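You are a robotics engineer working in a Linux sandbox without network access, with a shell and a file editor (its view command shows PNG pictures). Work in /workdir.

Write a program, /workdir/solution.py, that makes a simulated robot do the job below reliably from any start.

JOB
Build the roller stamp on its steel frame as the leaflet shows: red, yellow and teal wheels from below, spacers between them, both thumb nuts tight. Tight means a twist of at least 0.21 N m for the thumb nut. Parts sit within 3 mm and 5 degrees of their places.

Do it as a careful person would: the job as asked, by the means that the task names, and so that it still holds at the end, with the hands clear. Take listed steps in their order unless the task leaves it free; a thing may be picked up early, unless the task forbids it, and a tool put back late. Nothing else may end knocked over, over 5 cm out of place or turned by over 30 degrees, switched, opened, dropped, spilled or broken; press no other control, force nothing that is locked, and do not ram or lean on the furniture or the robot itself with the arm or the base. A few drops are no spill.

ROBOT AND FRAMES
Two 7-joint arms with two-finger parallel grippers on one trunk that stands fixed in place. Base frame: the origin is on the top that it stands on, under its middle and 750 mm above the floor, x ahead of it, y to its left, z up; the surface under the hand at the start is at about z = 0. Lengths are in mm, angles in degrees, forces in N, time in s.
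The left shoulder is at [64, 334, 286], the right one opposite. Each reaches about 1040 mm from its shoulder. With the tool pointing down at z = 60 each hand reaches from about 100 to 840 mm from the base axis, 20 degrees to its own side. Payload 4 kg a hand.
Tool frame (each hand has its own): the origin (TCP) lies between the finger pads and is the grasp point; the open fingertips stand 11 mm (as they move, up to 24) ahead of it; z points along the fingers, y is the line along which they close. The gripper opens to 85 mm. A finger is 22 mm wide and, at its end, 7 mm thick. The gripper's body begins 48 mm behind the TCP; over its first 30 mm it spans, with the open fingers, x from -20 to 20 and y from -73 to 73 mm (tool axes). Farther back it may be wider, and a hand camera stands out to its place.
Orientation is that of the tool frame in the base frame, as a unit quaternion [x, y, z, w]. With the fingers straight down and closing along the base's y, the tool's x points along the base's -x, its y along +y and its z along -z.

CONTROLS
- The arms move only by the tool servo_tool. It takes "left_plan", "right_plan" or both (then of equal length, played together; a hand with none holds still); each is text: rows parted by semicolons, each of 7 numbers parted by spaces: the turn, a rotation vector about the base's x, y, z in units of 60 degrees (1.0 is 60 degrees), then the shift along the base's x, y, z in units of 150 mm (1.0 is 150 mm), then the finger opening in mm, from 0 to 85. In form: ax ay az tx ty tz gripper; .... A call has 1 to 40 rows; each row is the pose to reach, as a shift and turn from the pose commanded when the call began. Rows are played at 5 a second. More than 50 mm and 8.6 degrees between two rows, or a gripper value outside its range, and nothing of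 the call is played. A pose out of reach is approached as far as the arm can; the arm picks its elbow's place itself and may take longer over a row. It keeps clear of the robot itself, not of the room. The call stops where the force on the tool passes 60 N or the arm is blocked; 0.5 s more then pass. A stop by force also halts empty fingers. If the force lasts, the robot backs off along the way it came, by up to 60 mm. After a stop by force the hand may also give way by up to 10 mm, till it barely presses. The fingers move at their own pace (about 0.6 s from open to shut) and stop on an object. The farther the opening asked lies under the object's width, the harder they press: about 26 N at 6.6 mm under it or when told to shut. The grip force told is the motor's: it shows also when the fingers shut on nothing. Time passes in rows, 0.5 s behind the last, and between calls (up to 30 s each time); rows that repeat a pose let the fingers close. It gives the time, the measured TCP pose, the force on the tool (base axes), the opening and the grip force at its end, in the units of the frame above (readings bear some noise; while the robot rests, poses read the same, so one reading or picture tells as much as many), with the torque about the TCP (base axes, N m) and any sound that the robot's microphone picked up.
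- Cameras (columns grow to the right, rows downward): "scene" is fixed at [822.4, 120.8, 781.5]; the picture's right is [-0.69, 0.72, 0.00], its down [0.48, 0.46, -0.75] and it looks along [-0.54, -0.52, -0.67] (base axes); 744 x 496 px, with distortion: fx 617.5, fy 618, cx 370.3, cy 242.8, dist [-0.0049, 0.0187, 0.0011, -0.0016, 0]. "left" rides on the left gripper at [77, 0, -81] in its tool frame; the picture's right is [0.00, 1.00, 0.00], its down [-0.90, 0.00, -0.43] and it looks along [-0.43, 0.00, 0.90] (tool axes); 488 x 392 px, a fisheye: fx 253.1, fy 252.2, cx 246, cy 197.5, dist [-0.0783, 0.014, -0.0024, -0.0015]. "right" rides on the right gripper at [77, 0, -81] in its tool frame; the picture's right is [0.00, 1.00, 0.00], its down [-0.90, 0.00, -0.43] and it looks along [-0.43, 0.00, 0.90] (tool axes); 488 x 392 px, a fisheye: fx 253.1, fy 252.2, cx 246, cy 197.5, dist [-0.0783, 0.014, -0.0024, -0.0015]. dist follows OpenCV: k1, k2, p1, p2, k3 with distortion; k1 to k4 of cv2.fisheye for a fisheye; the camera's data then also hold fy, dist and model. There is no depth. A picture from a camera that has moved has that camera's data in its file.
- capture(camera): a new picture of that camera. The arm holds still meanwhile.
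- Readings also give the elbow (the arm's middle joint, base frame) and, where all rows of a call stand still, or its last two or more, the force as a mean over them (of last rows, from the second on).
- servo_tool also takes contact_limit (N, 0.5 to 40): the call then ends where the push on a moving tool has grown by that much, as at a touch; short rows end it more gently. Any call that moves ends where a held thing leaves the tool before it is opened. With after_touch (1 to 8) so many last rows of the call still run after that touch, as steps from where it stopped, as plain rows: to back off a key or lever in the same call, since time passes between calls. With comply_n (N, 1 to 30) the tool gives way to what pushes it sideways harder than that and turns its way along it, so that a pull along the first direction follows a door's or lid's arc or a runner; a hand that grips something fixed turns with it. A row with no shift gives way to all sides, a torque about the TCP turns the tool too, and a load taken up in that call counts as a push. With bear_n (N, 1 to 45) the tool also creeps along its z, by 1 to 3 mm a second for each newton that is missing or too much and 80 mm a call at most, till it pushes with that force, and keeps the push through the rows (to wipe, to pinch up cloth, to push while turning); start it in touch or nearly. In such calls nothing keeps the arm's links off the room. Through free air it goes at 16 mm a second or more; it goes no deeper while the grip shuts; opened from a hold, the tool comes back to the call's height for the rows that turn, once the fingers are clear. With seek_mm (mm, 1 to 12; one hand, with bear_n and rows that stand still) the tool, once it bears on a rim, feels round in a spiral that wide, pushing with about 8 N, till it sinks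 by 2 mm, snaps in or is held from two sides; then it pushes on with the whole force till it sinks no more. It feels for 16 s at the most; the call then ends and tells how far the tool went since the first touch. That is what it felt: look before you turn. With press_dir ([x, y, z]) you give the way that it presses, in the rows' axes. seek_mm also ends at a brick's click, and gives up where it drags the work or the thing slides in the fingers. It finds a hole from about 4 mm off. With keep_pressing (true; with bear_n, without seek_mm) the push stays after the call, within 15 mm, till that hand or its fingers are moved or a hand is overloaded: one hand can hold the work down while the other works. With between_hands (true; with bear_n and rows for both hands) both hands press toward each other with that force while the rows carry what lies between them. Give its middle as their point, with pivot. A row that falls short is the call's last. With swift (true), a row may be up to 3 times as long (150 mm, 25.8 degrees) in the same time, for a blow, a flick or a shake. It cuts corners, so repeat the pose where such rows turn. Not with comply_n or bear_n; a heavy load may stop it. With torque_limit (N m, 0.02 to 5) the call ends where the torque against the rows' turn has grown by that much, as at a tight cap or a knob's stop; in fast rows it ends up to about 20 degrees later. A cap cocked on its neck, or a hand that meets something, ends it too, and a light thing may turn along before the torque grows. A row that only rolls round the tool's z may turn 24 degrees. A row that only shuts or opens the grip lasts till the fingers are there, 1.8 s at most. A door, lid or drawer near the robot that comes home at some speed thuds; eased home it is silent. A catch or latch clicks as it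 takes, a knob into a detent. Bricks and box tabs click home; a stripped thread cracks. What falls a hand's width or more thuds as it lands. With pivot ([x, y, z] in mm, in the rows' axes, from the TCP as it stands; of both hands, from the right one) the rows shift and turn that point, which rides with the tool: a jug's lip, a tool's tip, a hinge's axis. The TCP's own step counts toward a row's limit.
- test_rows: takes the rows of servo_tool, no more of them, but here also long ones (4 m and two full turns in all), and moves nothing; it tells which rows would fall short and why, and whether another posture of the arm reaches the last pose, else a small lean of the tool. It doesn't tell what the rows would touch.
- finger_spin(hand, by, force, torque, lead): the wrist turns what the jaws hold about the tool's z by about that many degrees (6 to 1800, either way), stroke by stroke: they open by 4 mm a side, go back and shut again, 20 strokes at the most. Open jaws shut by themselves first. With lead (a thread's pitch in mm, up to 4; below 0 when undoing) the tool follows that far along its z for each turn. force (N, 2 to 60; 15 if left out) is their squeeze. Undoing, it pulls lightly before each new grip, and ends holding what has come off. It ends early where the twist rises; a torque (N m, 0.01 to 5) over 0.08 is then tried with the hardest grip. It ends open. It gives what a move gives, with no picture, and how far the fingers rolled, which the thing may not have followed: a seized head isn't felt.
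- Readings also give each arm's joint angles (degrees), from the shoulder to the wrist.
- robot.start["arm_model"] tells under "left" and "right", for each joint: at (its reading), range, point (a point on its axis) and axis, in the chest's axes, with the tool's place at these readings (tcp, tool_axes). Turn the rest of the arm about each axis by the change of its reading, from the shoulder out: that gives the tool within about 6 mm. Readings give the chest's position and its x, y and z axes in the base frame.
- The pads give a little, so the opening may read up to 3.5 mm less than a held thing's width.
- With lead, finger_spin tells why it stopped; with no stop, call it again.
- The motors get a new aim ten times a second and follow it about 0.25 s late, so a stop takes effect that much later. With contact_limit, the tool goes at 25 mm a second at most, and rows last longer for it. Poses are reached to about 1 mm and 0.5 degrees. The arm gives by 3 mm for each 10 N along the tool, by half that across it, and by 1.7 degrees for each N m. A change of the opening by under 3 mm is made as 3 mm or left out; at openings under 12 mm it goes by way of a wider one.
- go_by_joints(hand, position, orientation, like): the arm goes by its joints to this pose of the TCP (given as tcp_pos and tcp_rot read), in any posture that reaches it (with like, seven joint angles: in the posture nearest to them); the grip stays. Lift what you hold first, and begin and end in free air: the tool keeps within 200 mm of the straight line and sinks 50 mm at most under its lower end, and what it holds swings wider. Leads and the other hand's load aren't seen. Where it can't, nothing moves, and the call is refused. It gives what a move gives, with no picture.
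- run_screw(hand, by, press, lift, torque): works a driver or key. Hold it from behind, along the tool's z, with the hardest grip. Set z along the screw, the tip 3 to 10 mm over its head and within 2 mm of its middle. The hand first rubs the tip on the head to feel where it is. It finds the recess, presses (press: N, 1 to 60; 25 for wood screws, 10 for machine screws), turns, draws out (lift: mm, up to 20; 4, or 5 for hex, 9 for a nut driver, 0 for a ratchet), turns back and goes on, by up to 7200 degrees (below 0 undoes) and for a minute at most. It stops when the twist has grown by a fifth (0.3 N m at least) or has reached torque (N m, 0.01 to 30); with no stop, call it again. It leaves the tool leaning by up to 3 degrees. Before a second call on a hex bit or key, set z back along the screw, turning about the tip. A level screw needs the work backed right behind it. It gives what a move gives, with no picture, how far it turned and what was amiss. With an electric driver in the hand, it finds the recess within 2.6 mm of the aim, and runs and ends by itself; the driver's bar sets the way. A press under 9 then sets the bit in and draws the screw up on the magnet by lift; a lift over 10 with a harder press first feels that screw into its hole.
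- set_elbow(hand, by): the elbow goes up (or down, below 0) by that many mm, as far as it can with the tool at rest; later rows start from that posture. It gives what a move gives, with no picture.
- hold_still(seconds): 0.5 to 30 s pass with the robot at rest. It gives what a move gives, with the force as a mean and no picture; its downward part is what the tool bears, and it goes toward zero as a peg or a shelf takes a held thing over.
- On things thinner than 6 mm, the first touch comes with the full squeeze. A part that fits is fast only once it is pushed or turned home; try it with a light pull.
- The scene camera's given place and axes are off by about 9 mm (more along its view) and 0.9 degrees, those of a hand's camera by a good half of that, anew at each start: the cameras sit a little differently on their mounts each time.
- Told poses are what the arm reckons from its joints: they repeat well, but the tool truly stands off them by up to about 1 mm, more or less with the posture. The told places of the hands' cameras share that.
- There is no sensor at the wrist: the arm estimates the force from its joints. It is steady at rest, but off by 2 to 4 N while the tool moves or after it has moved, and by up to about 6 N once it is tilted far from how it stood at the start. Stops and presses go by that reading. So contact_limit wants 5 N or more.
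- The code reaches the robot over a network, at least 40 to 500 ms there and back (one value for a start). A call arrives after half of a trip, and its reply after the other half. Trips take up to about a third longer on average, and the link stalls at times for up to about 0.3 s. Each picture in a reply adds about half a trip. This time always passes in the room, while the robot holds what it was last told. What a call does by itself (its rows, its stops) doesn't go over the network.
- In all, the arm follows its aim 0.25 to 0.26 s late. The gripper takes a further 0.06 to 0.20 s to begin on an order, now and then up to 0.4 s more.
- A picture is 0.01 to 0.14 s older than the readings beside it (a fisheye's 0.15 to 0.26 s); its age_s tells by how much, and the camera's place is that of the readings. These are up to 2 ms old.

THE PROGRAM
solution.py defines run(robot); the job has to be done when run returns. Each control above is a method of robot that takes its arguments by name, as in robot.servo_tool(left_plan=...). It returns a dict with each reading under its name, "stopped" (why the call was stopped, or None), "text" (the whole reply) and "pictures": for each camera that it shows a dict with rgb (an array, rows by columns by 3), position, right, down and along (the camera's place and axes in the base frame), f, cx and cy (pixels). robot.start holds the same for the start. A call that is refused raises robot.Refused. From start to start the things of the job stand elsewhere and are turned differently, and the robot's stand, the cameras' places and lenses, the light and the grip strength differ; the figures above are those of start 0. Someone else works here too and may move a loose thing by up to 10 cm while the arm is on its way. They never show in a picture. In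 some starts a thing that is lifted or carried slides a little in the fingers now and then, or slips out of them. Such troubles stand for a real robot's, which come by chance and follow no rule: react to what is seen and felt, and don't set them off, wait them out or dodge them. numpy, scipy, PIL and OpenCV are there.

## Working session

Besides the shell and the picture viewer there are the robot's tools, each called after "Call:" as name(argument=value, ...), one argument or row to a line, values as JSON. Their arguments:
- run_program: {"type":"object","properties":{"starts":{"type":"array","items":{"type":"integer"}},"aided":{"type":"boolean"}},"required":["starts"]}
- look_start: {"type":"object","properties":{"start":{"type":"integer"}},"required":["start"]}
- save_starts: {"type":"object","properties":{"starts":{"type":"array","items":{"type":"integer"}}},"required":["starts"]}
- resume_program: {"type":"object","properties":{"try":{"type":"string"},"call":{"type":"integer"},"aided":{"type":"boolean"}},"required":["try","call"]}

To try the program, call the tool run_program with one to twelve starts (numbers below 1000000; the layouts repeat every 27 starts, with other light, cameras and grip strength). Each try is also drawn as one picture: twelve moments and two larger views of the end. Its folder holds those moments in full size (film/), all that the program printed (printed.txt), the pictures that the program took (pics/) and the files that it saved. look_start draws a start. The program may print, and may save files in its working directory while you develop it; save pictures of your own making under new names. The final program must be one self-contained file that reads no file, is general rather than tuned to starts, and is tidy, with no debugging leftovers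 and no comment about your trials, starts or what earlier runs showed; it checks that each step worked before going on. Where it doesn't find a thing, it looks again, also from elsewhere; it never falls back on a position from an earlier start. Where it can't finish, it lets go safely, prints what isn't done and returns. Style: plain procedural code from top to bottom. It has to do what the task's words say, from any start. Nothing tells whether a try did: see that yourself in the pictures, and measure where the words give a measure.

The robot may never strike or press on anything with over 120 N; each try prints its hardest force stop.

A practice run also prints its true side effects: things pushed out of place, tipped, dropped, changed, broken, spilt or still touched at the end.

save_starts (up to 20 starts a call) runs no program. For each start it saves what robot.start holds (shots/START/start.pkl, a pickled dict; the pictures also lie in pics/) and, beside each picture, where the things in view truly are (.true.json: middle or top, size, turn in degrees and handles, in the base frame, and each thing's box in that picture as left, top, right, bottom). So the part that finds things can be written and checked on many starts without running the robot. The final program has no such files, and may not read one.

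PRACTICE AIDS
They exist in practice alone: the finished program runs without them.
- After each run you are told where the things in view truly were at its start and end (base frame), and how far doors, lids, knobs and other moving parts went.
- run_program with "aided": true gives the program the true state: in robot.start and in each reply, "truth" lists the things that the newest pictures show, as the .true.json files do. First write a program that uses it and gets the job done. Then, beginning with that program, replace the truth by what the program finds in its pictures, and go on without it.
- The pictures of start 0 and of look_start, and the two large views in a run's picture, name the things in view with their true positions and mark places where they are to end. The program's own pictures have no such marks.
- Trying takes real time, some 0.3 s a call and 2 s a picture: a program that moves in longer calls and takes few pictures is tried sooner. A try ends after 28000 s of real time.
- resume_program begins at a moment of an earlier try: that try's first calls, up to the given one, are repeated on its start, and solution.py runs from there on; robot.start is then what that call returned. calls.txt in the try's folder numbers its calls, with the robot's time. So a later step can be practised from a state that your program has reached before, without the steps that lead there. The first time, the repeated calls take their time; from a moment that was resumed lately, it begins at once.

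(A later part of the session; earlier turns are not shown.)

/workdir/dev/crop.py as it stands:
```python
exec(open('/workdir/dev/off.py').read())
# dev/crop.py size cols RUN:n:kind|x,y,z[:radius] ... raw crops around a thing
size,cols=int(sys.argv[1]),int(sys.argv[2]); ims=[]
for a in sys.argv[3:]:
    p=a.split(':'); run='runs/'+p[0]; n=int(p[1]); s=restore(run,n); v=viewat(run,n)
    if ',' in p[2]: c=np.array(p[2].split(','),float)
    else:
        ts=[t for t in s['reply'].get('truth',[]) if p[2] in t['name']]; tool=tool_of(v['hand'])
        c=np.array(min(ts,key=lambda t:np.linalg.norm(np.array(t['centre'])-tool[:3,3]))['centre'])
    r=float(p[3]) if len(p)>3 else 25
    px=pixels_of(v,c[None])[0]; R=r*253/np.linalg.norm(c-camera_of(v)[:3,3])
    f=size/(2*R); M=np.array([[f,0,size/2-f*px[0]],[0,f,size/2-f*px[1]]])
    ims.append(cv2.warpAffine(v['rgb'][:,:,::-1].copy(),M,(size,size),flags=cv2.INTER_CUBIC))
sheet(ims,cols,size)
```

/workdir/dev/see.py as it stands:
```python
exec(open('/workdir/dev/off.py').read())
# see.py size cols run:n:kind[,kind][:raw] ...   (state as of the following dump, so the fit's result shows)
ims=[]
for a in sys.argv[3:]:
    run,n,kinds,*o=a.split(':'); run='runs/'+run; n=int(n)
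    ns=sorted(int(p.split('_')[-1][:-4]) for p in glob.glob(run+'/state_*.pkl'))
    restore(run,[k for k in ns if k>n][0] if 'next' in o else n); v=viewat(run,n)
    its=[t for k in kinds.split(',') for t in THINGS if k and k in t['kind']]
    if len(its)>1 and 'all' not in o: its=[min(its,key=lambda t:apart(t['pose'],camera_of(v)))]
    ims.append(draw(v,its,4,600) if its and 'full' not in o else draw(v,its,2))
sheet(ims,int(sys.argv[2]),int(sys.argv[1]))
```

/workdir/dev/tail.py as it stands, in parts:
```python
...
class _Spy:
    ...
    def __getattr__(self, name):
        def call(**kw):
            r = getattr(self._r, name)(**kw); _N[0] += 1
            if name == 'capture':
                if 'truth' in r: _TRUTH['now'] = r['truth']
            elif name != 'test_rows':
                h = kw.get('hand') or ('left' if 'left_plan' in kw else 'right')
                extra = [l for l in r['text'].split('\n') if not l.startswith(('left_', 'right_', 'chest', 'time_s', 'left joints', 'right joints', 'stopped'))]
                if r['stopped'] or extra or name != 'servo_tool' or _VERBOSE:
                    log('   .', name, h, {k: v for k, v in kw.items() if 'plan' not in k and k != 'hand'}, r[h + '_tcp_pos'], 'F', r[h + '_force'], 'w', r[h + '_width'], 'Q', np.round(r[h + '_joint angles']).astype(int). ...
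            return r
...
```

View /workdir/dev/m1.png

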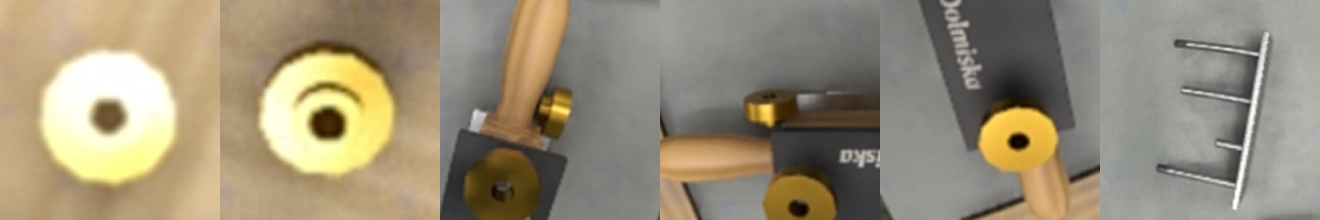

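```bash
cd /workdir && sed -i "s/'left joints', /'head pan', 'left joints', /" dev/tail.py; dev/lg 030_start77 757 800 200 | grep -v "head pan\|go_by"; dev/lg 030_start67 478 490 170 | grep -v "head pan\|go_by";  dev/lg 030_start67 943 990 170 | grep -v "head pan\|go_by"; python3 dev/crop.py 220 6 030_start77:748:271,-65,15:50 030_start77:750:271,-65,15:50 030_start77:752:271,-65,15:50; python3 dev/see.py 330 3 030_start67:988:frame:next:full 030_start67:489:teal:full 030_start67:462:teal:full:next; cp dev/m1.png /tmp/a.png;  python3 dev/crop.py 330 3 030_start77:748:271,-65,15:50 030_start77:750:271,-65,15:50 030_start77:752:271,-65,15:50; python3 -c "
import cv2,numpy as np
cv2.imwrite('dev/m1.png',np.vstack([cv2.imread('/tmp/a.png')[:270],cv2.imread('dev/m1.png')[50:280]]))"
```

```text
 757 1445 follow False 1 thumb nut [318.2 -499.1 7. ] yaw 90.6 q 0.41 m 0.40 n 51 ERR [48.2 -436.1 -8. ]
 757 1445 PRINT Trying again: the thumb nut is not to be seen where it was
 757 1445 AROUND [319. -510. 120.]
 766 1465 follow False 3 thumb nut [318.2 -499.1 7. ] yaw 90.6 q 0.41 m 0.40 n 51 ERR [48.2 -436.1 -8. ]
 766 1465 tumbled thumb nut [428.2 -458.5 96.2] yaw 106.7 tilt 56.1 q 0.16 m 0.21 n 160 LEANS ERR [158.2 -395.5 81.2] tilt 56/0
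 766 1465 missing ['thumb nut']
 766 1465 TAKE thumb nut right cost 0.00 grip 0.00 w 29 pick [52. 340. 57. -0. 20. 292.] place [7. 267. 122. 0. 27. 173.] at [325. -299. 80.]
 771 1479 follow True 1 thumb nut [269.7 -63.3 15. ] yaw 120.0 q 0.77 m 0.75 n 71 ERR [-0.3 -0.3 0. ]
 776 1486 follow True 1 thumb nut [269.5 -63.1 15. ] yaw 120.0 q 0.73 m 0.72 n 72 ERR [-0.5 -0.1 -0. ]
 783 1496 took True 29.1 [0.2 0.4 -0.8]
 785 1499 firm 0.44 m 0.63 / 0.68
 785 1499 grip True [-0.2 0. 0. ] [0. 0. -0.] ERR [0.4 -0.4 -0.2] tilt 1/1
 787 1501 firm 0.94 m 0.68 / 0.68
 787 1501 grip True [0. 0.5 0. ] [0. 0. 0.] ERR [-0.3 0. -0.5]
 787 1501 follow True 2 frame [325. -357.9 -0. ] yaw 89.4 q 0.48 m 0.40 n 949 ERR [1. -0.9 -0. ] dyaw 0.4
 792 1510 worked 0 0.3
 792 1510 thread True [325.4 -299.4 80.3] seat [325.6 -299.9 80. ]
 796 1513 follow True 2 frame [323.6 -357.4 -0. ] yaw 89.4 q 0.48 m 0.41 n 1029 ERR [0.6 -0.4 -0. ] dyaw 0.4
 796 1513 follow True 2 thumb nut [324.1 -299.4 80.2] yaw 89.4 q 0.79 m 0.73 n 144 ERR [0.1 -0.4 0.2]
 796 1513 slow work_at 36
 796 1513 ==== WORK add_part (('thumb nut', -54.0, 80, 78),)
 480 799 took True 51.6 [-0.8 -0.4 -0.2]
 480 799 PUT right [270. -544. 14.] 105
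 482 804 firm 0.55 m 0.54 / 0.52
 482 804 grip True [-0.1 0.2 0. ] [0. 0. 0.] ERR [0.3 1.2 -0.6] tilt 0/2
 484 805 . right {'cl': 14} [270.1, -545.1, 81.3] F [0.6, 1.5, 0.4] w 50.8 touch 10
 485 808 . right {'cl': 14} [270.0, -545.6, 79.5] F [0.2, 0.6, -0.2] w 50.0 touch 3
 489 811 follow False 2 teal wheel [270. -544. 14.] yaw 105.0 q 0.44 m 0.52 n 134 ERR [-23. 25. -20.] tilt 0/90
 489 811 PRINT Trying again: the teal wheel did not stay where it was put
 489 811 AROUND [270. -544. 115.]
 943 1776 missing []
 943 1776 PUSH cheek plate ('left', array([289., -241., 27.]), array([266., -280., 27.]))
 949 1800 AROUND [251. -306. 27.]
 959 1823 missing []
 959 1823 TAKE cheek plate left cost 2.17 grip 1.40 w 48 pick [-74. 588. 37. -0. 35. 181.] place [-66. 642. 97. -8. 52. 208.] at [327. -338. 63.]
 966 1839 follow True 1 cheek plate [244.2 -316.3 3. ] yaw 105.5 q 0.63 m 0.56 n 182 ERR [0.2 -0.3 0. ] dyaw -0.5
 970 1846 follow True 1 cheek plate [243.7 -316.1 3. ] yaw 105.2 q 0.59 m 0.55 n 143 ERR [-0.3 -0.1 0. ] dyaw -0.8
 974 1852 took True 48.0 [-0.4 0.7 0.3]
 976 1854 firm 0.55 m 0.68 / 0.55
 976 1854 grip True [-0. 0.3 -0. ] [0. 0. -0.] ERR [-0.3 0.7 0.1] dyaw 0.1
 978 1855 firm 0.14 m 0.61 / 0.55
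 978 1855 grip True [0. -0.1 -0. ] [0. 0. -0.] ERR [-0.2 0.7 -0.2] dyaw 0.1
 978 1855 follow True 2 frame [326.3 -337.1 0. ] yaw 90.4 q 0.83 m 0.70 n 316 ERR [-0.7 0.9 0. ] dyaw 0.4
 984 1863 worked 1 0.6
 984 1863 thread True [326.3 -336.9 63.1] seat [326.3 -337.1 62.5]
 988 1866 follow True 2 frame [323.5 -300. -0. ] yaw 92.6 q 0.53 m 0.52 n 67 ERR [-3.5 38. -0. ] dyaw 2.6
 988 1866 follow True 2 cheek plate [325.8 -336.8 63.6] yaw 90.3 tilt 0.5 q 0.88 m 0.74 n 288 LEANS ERR [-0.2 0.2 1.6] dyaw 0.3 tilt 1/1
 988 1866 TAKE cheek plate right cost 1.83 grip 0.80 w 48 pick [-2. 265. 106. 1. 23. 266.] place [-49. 317. 54. 0. 17. 221.] at [270. -568. 11.]
```

View /workdir/dev/m1.png

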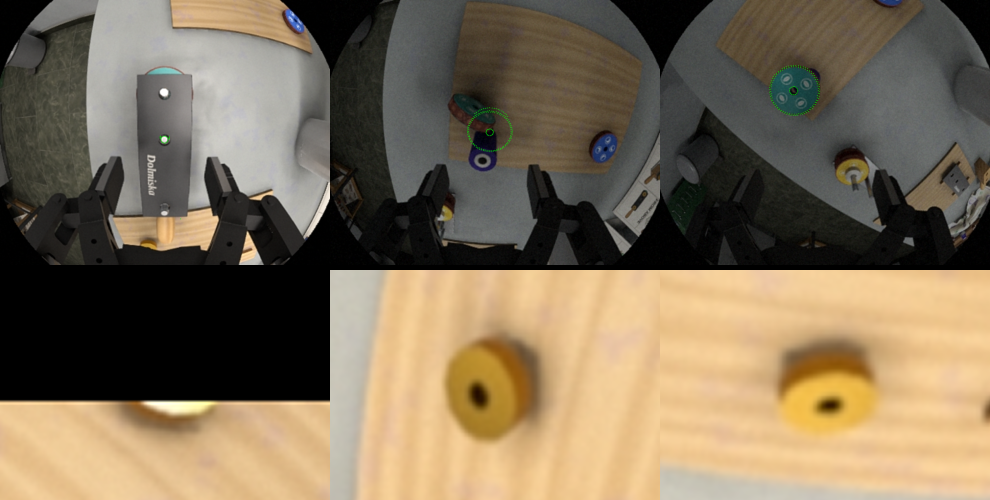

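```bash
cd /workdir; ls; ls dev; wc -l parts/*.py; cat dev/mk; cat parts/1_geo.py parts/2_shapes.py
```

```text
dev
parts
pics
runs
shots
solution.py
start0
base.py
bias.py
c1.py
cam.py
crop.py
dims1.py
dims2.py
dims3.py
dv.py
ed.py
ev
fitter.py
geo.py
kin.py
lay.py
lg
m1.png
m2.png
m3.png
mk
mont.py
off.py
old
res
see.py
t1.py
t10.py
t11.py
t12.py
t13.py
t14.py
t15.py
t16.py
t17.py
t18.py
t19.py
t2.py
t3.py
t4.py
t5.py
t6.py
t7.py
t8.py
t9.py
tail.py
undo.py
z1.py
  164 parts/1_geo.py
  177 parts/2_shapes.py
  182 parts/3_fit.py
  334 parts/4_find.py
  291 parts/5_move.py
  237 parts/6_plan.py
  388 parts/7_job.py
 1773 total
#!/bin/bash
cd /workdir; cat parts/*.py > solution.py
[ "$1" = final ] || cat dev/tail.py >> solution.py
[ "$1" = fast ] && echo "tighten_nuts = lambda *a: True" >> solution.py
[ "$1" = chaos ] && echo "tighten_nuts = lambda *a: True; _CHAOS = ${2:-{'*': 1.0, 'where': [0.4, 0.25, 0.2, 0.15]\}}" >> solution.py
python3 -m pyflakes solution.py 2>/dev/null | grep -v redefinition; python3 -c "import ast;ast.parse(open('/workdir/solution.py').read())"; cat parts/*.py | awk 'length>120{print "long line", NR, length}'
"""Builds the roller stamp: red, yellow and teal wheels with spacers between them on the axle, the ink
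roller, the handle, the cheek plate and two thumb nuts. Lengths are in mm and angles in degrees."""
from collections import Counter
from contextlib import suppress
from functools import lru_cache
from itertools import takewhile

import cv2
import numpy as np
from scipy.ndimage import binary_fill_holes
from scipy.spatial.transform import Rotation

UP = np.array([0.0, 0.0, 1.0])


# ---------------------------------------------------------------- poses, as 4 x 4 matrices

def pose_of(place=(0, 0, 0), turn=(0, 0, 0)):
    pose = np.eye(4)
    pose[:3, :3] = cv2.Rodrigues(np.radians(np.array(turn, float)))[0]
    pose[:3, 3] = place
    return pose


def level(x, y, z, yaw=0.0):
    return pose_of((x, y, z), (0, 0, yaw))


def shifted(pose, by):
    moved = pose.copy()
    moved[:3, 3] += by
    return moved


def raised(pose, height):
    return shifted(pose, height * UP)


def turned(pose, turn):
    """The pose turned where it stands, by a rotation vector in the base's axes."""
    moved = pose_of(turn=turn) @ pose
    moved[:3, 3] = pose[:3, 3]
    return moved


def inverse(pose):
    return np.linalg.inv(pose)


def carried(pose, points):
    return np.asarray(points, float) @ pose[:3, :3].T + pose[:3, 3]


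def turn_between(first, second):
    return Rotation.from_matrix(second[:3, :3] @ first[:3, :3].T).as_rotvec(degrees=True)


def offset_of(first, second):
    """How far two poses are apart, and by how much they are turned against each other."""
    return np.linalg.norm(second[:3, 3] - first[:3, 3]), np.linalg.norm(turn_between(first, second))


def turn_onto(first, second):
    """The smallest turn that brings one direction onto another."""
    axis = np.cross(first, second)
    return unit(axis) * np.degrees(np.arctan2(np.linalg.norm(axis), np.dot(first, second)))


def heading(angle):
    return np.array([np.cos(np.radians(angle)), np.sin(np.radians(angle)), 0])


def wrapped(angle):
    return (angle + 180) % 360 - 180


def unit(vectors):
    return vectors / (np.linalg.norm(vectors, axis=-1, keepdims=True) + 1e-12)


def apart(first, second):
    return np.linalg.norm(first[:2, 3] - second[:2, 3])


def grid(*axes):
    return np.stack(np.meshgrid(*axes, indexing='ij'), -1).reshape(-1, len(axes)).astype(float)


def circle(radius, z=0.0, count=16):
    return np.array([radius * heading(angle) + z * UP for angle in np.arange(count) * 360 / count])


# ---------------------------------------------------------------- solids

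def box(middle, half):
    return {'round': False, 'pose': pose_of(middle), 'half': np.array(half, float)}


def rod(middle, radius, half, turn=(0, 0, 0)):
    return {'round': True, 'pose': pose_of(middle, turn), 'half': np.array([radius, radius, half], float)}


def placed(solids, pose):
    return [dict(solid, pose=pose @ solid['pose']) for solid in solids]


def local_to(solid, points):
    return (points - solid['pose'][:3, 3]) @ solid['pose'][:3, :3]


def distances(points, solids):
    """The distance of each point from the solids; below 0 where it is inside one."""
    least = np.full(len(points), 60.0)
    for solid in solids:
        local = np.abs(local_to(solid, points))
        if solid['round']:
            local[:, :2] = np.hypot(local[:, :1], local[:, 1:2]) * [1, 0] - [0, 1e3]
        out = local - solid['half']
        least = np.minimum(least, np.linalg.norm(np.maximum(out, 0), axis=1) + np.minimum(out.max(1), 0))
    return least


def clearance(points, solids):
    """The least of these distances."""
    least, low, high = 60.0, points.min(0, initial=1e4), points.max(0, initial=-1e4)
    for solid in solids:
        middle, reach = solid['pose'][:3, 3], np.abs(solid['pose'][:3, :3]) @ solid['half']
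        if max((low - middle - reach).max(), (middle - reach - high).max()) < max(least, 0):
            least = min(least, distances(points, [solid]).min())
    return least


def hidden(points, eye, solids, shrink=0.15):
    """Which points have one of the solids between them and the eye."""
    if len(points) == 0 or not solids:
        return np.zeros(len(points), bool)
    poses, half = np.array([s['pose'] for s in solids]), np.array([s['half'] for s in solids]) - shrink
    sights, middles = unit(points - eye), poses[:, :3, 3] - eye
    near = np.max(middles @ sights.T, 1) ** 2 > np.sum(middles ** 2 - half ** 2, 1)
    poses, half, rounds = poses[near], half[near, None], np.array([s['round'] for s in solids])[near, None]
    start = (points - poses[:, None, :3, 3]) @ poses[:, :3, :3]
    way = (eye - points) @ poses[:, :3, :3] + 1e-9
    first, second = (-half - start) / way, (half - start) / way
    enter, leave = np.minimum(first, second), np.maximum(first, second)
    (x, y), (dx, dy) = start.transpose(2, 0, 1)[:2], way.transpose(2, 0, 1)[:2]
    a, b = dx * dx + dy * dy, x * dx + y * dy
    root = np.sqrt(np.maximum(b * b - a * (x * x + y * y - half[..., 0] ** 2), 0))
    enters = np.maximum(np.where(rounds, (-b - root) / a, np.maximum(enter[..., 0], enter[..., 1])), enter[..., 2])
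    leaves = np.minimum(np.where(rounds, (-b + root) / a, np.minimum(leave[..., 0], leave[..., 1])), leave[..., 2])
    return np.any(np.maximum(enters, 0) < np.minimum(leaves, 1), 0)


def skin_of(solid, step=7.0):
    """Points on the surface of a solid."""
    spans = [np.linspace(-half, half, int(2 * half / step) + 2) for half in solid['half']]
    if solid['round']:
        radius = solid['half'][0]
        points = np.concatenate([circle(radius, z, int(6.3 * radius / step) + 4) for z in spans[2]])
    else:
        points = grid(*spans)
        points = points[np.any(np.abs(points) > solid['half'] - 1e-6, 1)]
    return carried(solid['pose'], points)


# ---------------------------------------------------------------- the parts of the kit

AXLE, PIN, DOWEL, STUD = -54.0, -13.5, 26.0, 58.0     # places of the posts along the frame
POST_TOPS = {AXLE: 78.0, PIN: 66.0, DOWEL: 27.5, STUD: 78.0}
BOARD_TOP, RAIL_TOP = 8.0, 17.0
ON_ITS_SIDE, UPSIDE_DOWN = (90, 0, 0), (180, 0, 0)
SPINS = [level(0, 0, 0, yaw) for yaw in range(0, 360, 15)]
GREYS, WOOD = (-80, 280), (15, 45, 0.18, 0.6)

# The leaflet's steps: the part, its middle along and above the frame, and the top of the post that it meets first.
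STEPS = [('red wheel', AXLE, 11, 78), ('spacer', AXLE, 21.5, 78), ('yellow wheel', AXLE, 32, 78),
         ('spacer', AXLE, 42.5, 78), ('teal wheel', AXLE, 53, 78), ('ink roller', PIN, 31.5, 66),
         ('handle', (DOWEL + STUD) / 2, 32.25, 78), ('cheek plate', 0, 62.5, 78),
         ('thumb nut', STUD, 80, 78), ('thumb nut', AXLE, 80, 78)]
NUT_HOME = 72.3     # the middle of a nut that is screwed down
PITCH = 1.25        # of the nuts' thread
TWISTS = (0.36, 0.31, 0.27)     # N m to ask for on a nut: the next one whenever the fingers slip on it
KIT = ['red wheel', 'yellow wheel', 'teal wheel', 'blue wheel', 'ink roller', 'cheek plate', 'frame', 'handle',
       'thumb nut', 'thumb nut', 'spacer', 'spacer']


def circle_edge(x, z, radius, facing, rim=False):
    """Rows of point, tangent and the normals of the two faces that meet there."""
    out = circle(1, count=int(max(20, 2.6 * radius)))
    face = np.tile(facing * UP, (len(out), 1))
    return np.stack([out * radius + (x, 0, z), np.cross(UP, out), face, out if rim else face], 1)


def box_edges(solid):
    edges, half, axes = [], solid['half'], np.eye(3)
    for k in np.flatnonzero(half >= 5):
        i, j = (k + 1) % 3, (k + 2) % 3
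        for a, b, s in grid((-1, 1), (-1, 1), np.linspace(2 - half[k], half[k] - 2, int(min(half[k] / 1.5, 45)))):
            point = solid['pose'][:3, 3] + s * axes[k] + a * half[i] * axes[i] + b * half[j] * axes[j]
            edges.append([point, axes[k], a * axes[i], b * axes[j]])
    return np.array(edges)


def outline(half=None, circles=()):
    """A face's outline from above: complex points and the squares of their tangents."""
    points, tangents = [], []
    for x, radius in circles:
        out = np.exp(2j * np.pi * np.linspace(0, 1, int(8 * max(radius, 8)), endpoint=False))
        points.append(x + radius * out)
        tangents.append(-out ** 2)
    for along, across, way in ((*half, 1), (*half[::-1], 1j)) if half else ():
        points.append(way * (grid(np.arange(-along, along, 0.8), (-across, across)) @ [1, 1j]))
        tangents.append(np.full(len(points[-1]), way ** 2))
    return np.concatenate(points), np.concatenate(tangents)


def rest(middle, face=None, lines=None, turns=(0,), turn=(0, 0, 0)):
    """A way to lie: heights of the origin and of a face with a clear outline, and the yaws with the same outline."""
    return {'pose': pose_of((0, 0, middle), turn), 'face': face, 'outline': lines, 'turns': turns}


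def form(solids, circles=(), spots=np.zeros((0, 3)), colour=(0, 0, 0, 0), rests=(), twins=(np.eye(4),)):
    """Solids and edges of a part, spots with their range of hue and saturation, and the turns that keep its look."""
    skin = np.concatenate([skin_of(solid) for solid in solids])
    return {'solids': solids, 'spots': spots, 'colours': np.tile(colour, (len(spots), 1)), 'rests': rests,
            'edges': np.concatenate([box_edges(s) for s in solids if not s['round']] + list(circles)),
            'skin': skin, 'size': np.abs(skin).max(), 'twins': twins, 'round': len(twins) > 2, 'shade': (0, 99),
            'core': np.concatenate([skin_of(dict(s, half=s['half'] - 2.4)) for s in solids if s['half'][0] > 4])}


def ring_form(radius, half, marks, coloured, colour, hub=0.0):
    """A round part with circles marked on its faces, the last of which is a hub if it stands out."""
    solids = [rod((0, 0, 0), radius, half - hub)] + [rod((0, 0, 0), marks[-1], half)] * bool(hub)
    circles = [circle_edge(0, s * half, r, s) for r in marks for s in (1, -1)]
    circles += [circle_edge(0, s * (half - hub), radius, s, True) for s in (1, -1)]
    spots = [circle(coloured, s * (half - hub)) for s in (1, -1)]
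    rests = [rest(half, 2 * half, outline(circles=[(0, r) for r in (*marks, radius)]))]
    if half > radius:
        spots += [circle(radius, s * half / 2) for s in (1, -1)]
    rests.append(rest(radius, radius, outline((radius, half - hub)) if half > radius else None, turn=ON_ITS_SIDE))
    twins = SPINS + [pose_of(turn=UPSIDE_DOWN) @ spin for spin in SPINS]
    return form(solids, circles, np.concatenate(spots), colour, rests, twins)


def nut_form():
    """A thumb nut: its head, and under it the collar in which the thread begins."""
    circles = [circle_edge(0, *edge) for edge in ((7, 14.7, 1, True), (-2, 14.7, -1, True), (-7, 8, -1, True),
                                                  (7, 3.9, 1), (-7, 3.9, -1))]
    rests = [rest(7, 14, outline(circles=[(0, 3.9), (0, 14.7)])), rest(14.7, turn=ON_ITS_SIDE),
             rest(7, 9, outline(circles=[(0, 14.7)]), turn=UPSIDE_DOWN)]
    return form([rod((0, 0, 2.5), 14.7, 4.5), rod((0, 0, -4.5), 8, 2.5)], circles,
                np.concatenate([circle(9.5, 7), circle(11.5, -2)]), (33, 70, 0.2, 1), rests, SPINS)


def frame_form():
    posts = [rod((x, 0, (top + 4) / 2), 3.85, (top - 6) / 2) for x, top in POST_TOPS.items()]
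    circles = [circle_edge(x, z, r, 1) for x, top in POST_TOPS.items() for z, r in ((5, 3.9), (top, 2.9))]
    return form([box((0, 0, 2.5), (71.6, 23.5, 2.5))] + posts, circles, grid(np.linspace(-64, 64, 9), (-15, 15), (5,)),
                (*GREYS, 0, 0.22), [rest(0, 5, outline((71.6, 23.5)), (0, 180))])


def handle_form():
    grip = [rod((x, 0, 0), radius, half, (0, 90, 0))
            for x, radius, half in ((39, 8.4, 7), (52, 10.6, 6), (78, 12.7, 20), (103, 10.5, 6))]
    circles = [circle_edge(x, s * 27.25, 4.75, s) for x in (-16, 16) for s in (1, -1)]
    spots = [grid((-26, 0, 26), (-8, 8), (-27.25, 27.25)), grid((-20, 0, 20), (-14, 14), (-14, 14))]
    spots += [circle(12.7, x, 8)[:, ::-1] for x in (64, 74, 84, 94)]
    return form([box((0, 0, 0), (32, 14, 27.25))] + grip, circles, np.concatenate(spots), (12, 48, 0.17, 0.8),
                [rest(27.25, 54.5, outline((32, 14), [(-16, 4.75), (16, 4.75)]), (0, 180)),
                 rest(14, 28, outline((32, 27.25)), (0, 180), ON_ITS_SIDE)], [np.eye(4), pose_of(turn=UPSIDE_DOWN)])


def plate_form():
    circles = [circle_edge(x, s * 3, 4.85, s) for x in (AXLE, PIN, STUD) for s in (1, -1)]
    return form([box((0, 0, 0), (72, 24, 3))], circles, grid((-66, -34, 4, 22, 40), (-12, 0, 12), (-3, 3)),
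                (*GREYS, 0, 0.26), [rest(3, 6, outline((72, 24)), (0, 180))])


FORMS = {
    'frame': frame_form(),
    'red wheel': ring_form(26, 6, (4.2, 24.7), 8, (-18, 14, 0.25, 1)),
    'yellow wheel': ring_form(26, 6, (4.2, 24.7), 8, (37, 62, 0.3, 1)),
    'teal wheel': ring_form(26, 6, (4.2, 24.7), 8, (155, 200, 0.2, 1)),
    'blue wheel': ring_form(26, 6, (4.2, 24.7), 8, (208, 240, 0.22, 1)),
    'spacer': ring_form(12, 4.5, (4.1,), 8, (*GREYS, 0, 0.24)),
    'ink roller': ring_form(13.85, 26.5, (4.2, 8.3), 11.3, (230, 280, 0.25, 1), 1.0),
    'handle': handle_form(),
    'cheek plate': plate_form(),
    'thumb nut': nut_form(),
    'board': form([box((0, 0, 0), (105, 135, 4))]),
    'rails': form([box((x, 0, -7.5), (5, 38, 4.5)) for x in (-45, 45)]),
}
FORMS['spacer']['shade'], FORMS['cheek plate']['shade'] = (1.12, 99), (0, 0.8)      # against the brightness around


def assembly_form(steps):
    """The form of the frame with the parts of these steps on it."""
    whole = frame_form()
    for kind, along, height, _ in steps:
        part, place = FORMS[kind], np.array([along, 0, height])
        whole['solids'] += placed(part['solids'], pose_of(place))
        whole['edges'] = np.concatenate([whole['edges'], part['edges'] + np.outer((1, 0, 0, 0), place)])
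        for key, shift in (('skin', place), ('spots', place), ('colours', 0)):
            whole[key] = np.concatenate([whole[key], part[key] + shift])
        if kind == 'cheek plate':
            whole['rests'][0]['face'] = height + 3
    return whole


# ---------------------------------------------------------------- the robot and its table

SHOULDERS = {'left': np.array([60.0, 330.0, 286.0]), 'right': np.array([60.0, -330.0, 286.0])}
UPPER_ARM, FOREARM, WRIST = 420.8, 314.3, 309.4
CAMERA = (77, 0, -81)       # in the tool's axes
COLUMNS = [rod((60, y, 170), 47, 170) for y in (330, -330)] + [rod((0, 0, 30), 56, 30), rod((0, 0, 400), 45, 400)]
RIGHT_ELBOW_ROOM = [rod((60, -335, 430), 56, 90)]       # where the left hand would meet the right upper arm
BENCH = np.array([[20.0, -860.0], [425.0, 90.0]])       # the part of the table that both hands can look over


def finger_reach(opening):
    """How far the fingertips stand ahead of the TCP."""
    return np.sqrt(57.15 ** 2 - (opening / 2 - 6.2) ** 2) - 33.15


def gripper_solids(opening):
    tip, side = finger_reach(opening), opening / 2
    solids = [box((0, 0, -70), (21, 34, 22))]
    for s in (-1, 1):
        solids += [box((0, s * (side + 4), tip - 19), (11, 4, 19)), box((0, s * (side + 9), tip - 24), (9, 5, 12)),
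                   box((0, s * (side + 13), tip - 36), (14, 7, 10)),
                   box((0, s * (side + 16), tip - 48), (19.5, 15, 9)),
                   box((0, s * (side / 4 + 38), -66), (19.5, 21, 26))]
    return solids


@lru_cache(None)
def hand_skin(opening):
    """Points all over the gripper, its camera and the wrist, in the tool's axes."""
    behind = [box((62, 0, -93), (36, 22, 22)), rod((0, 0, -125), 43, 35), rod((0, 0, -240), 48, 80)]
    return np.concatenate([skin_of(solid) for solid in gripper_solids(opening)] + [skin_of(s, 12) for s in behind])
```

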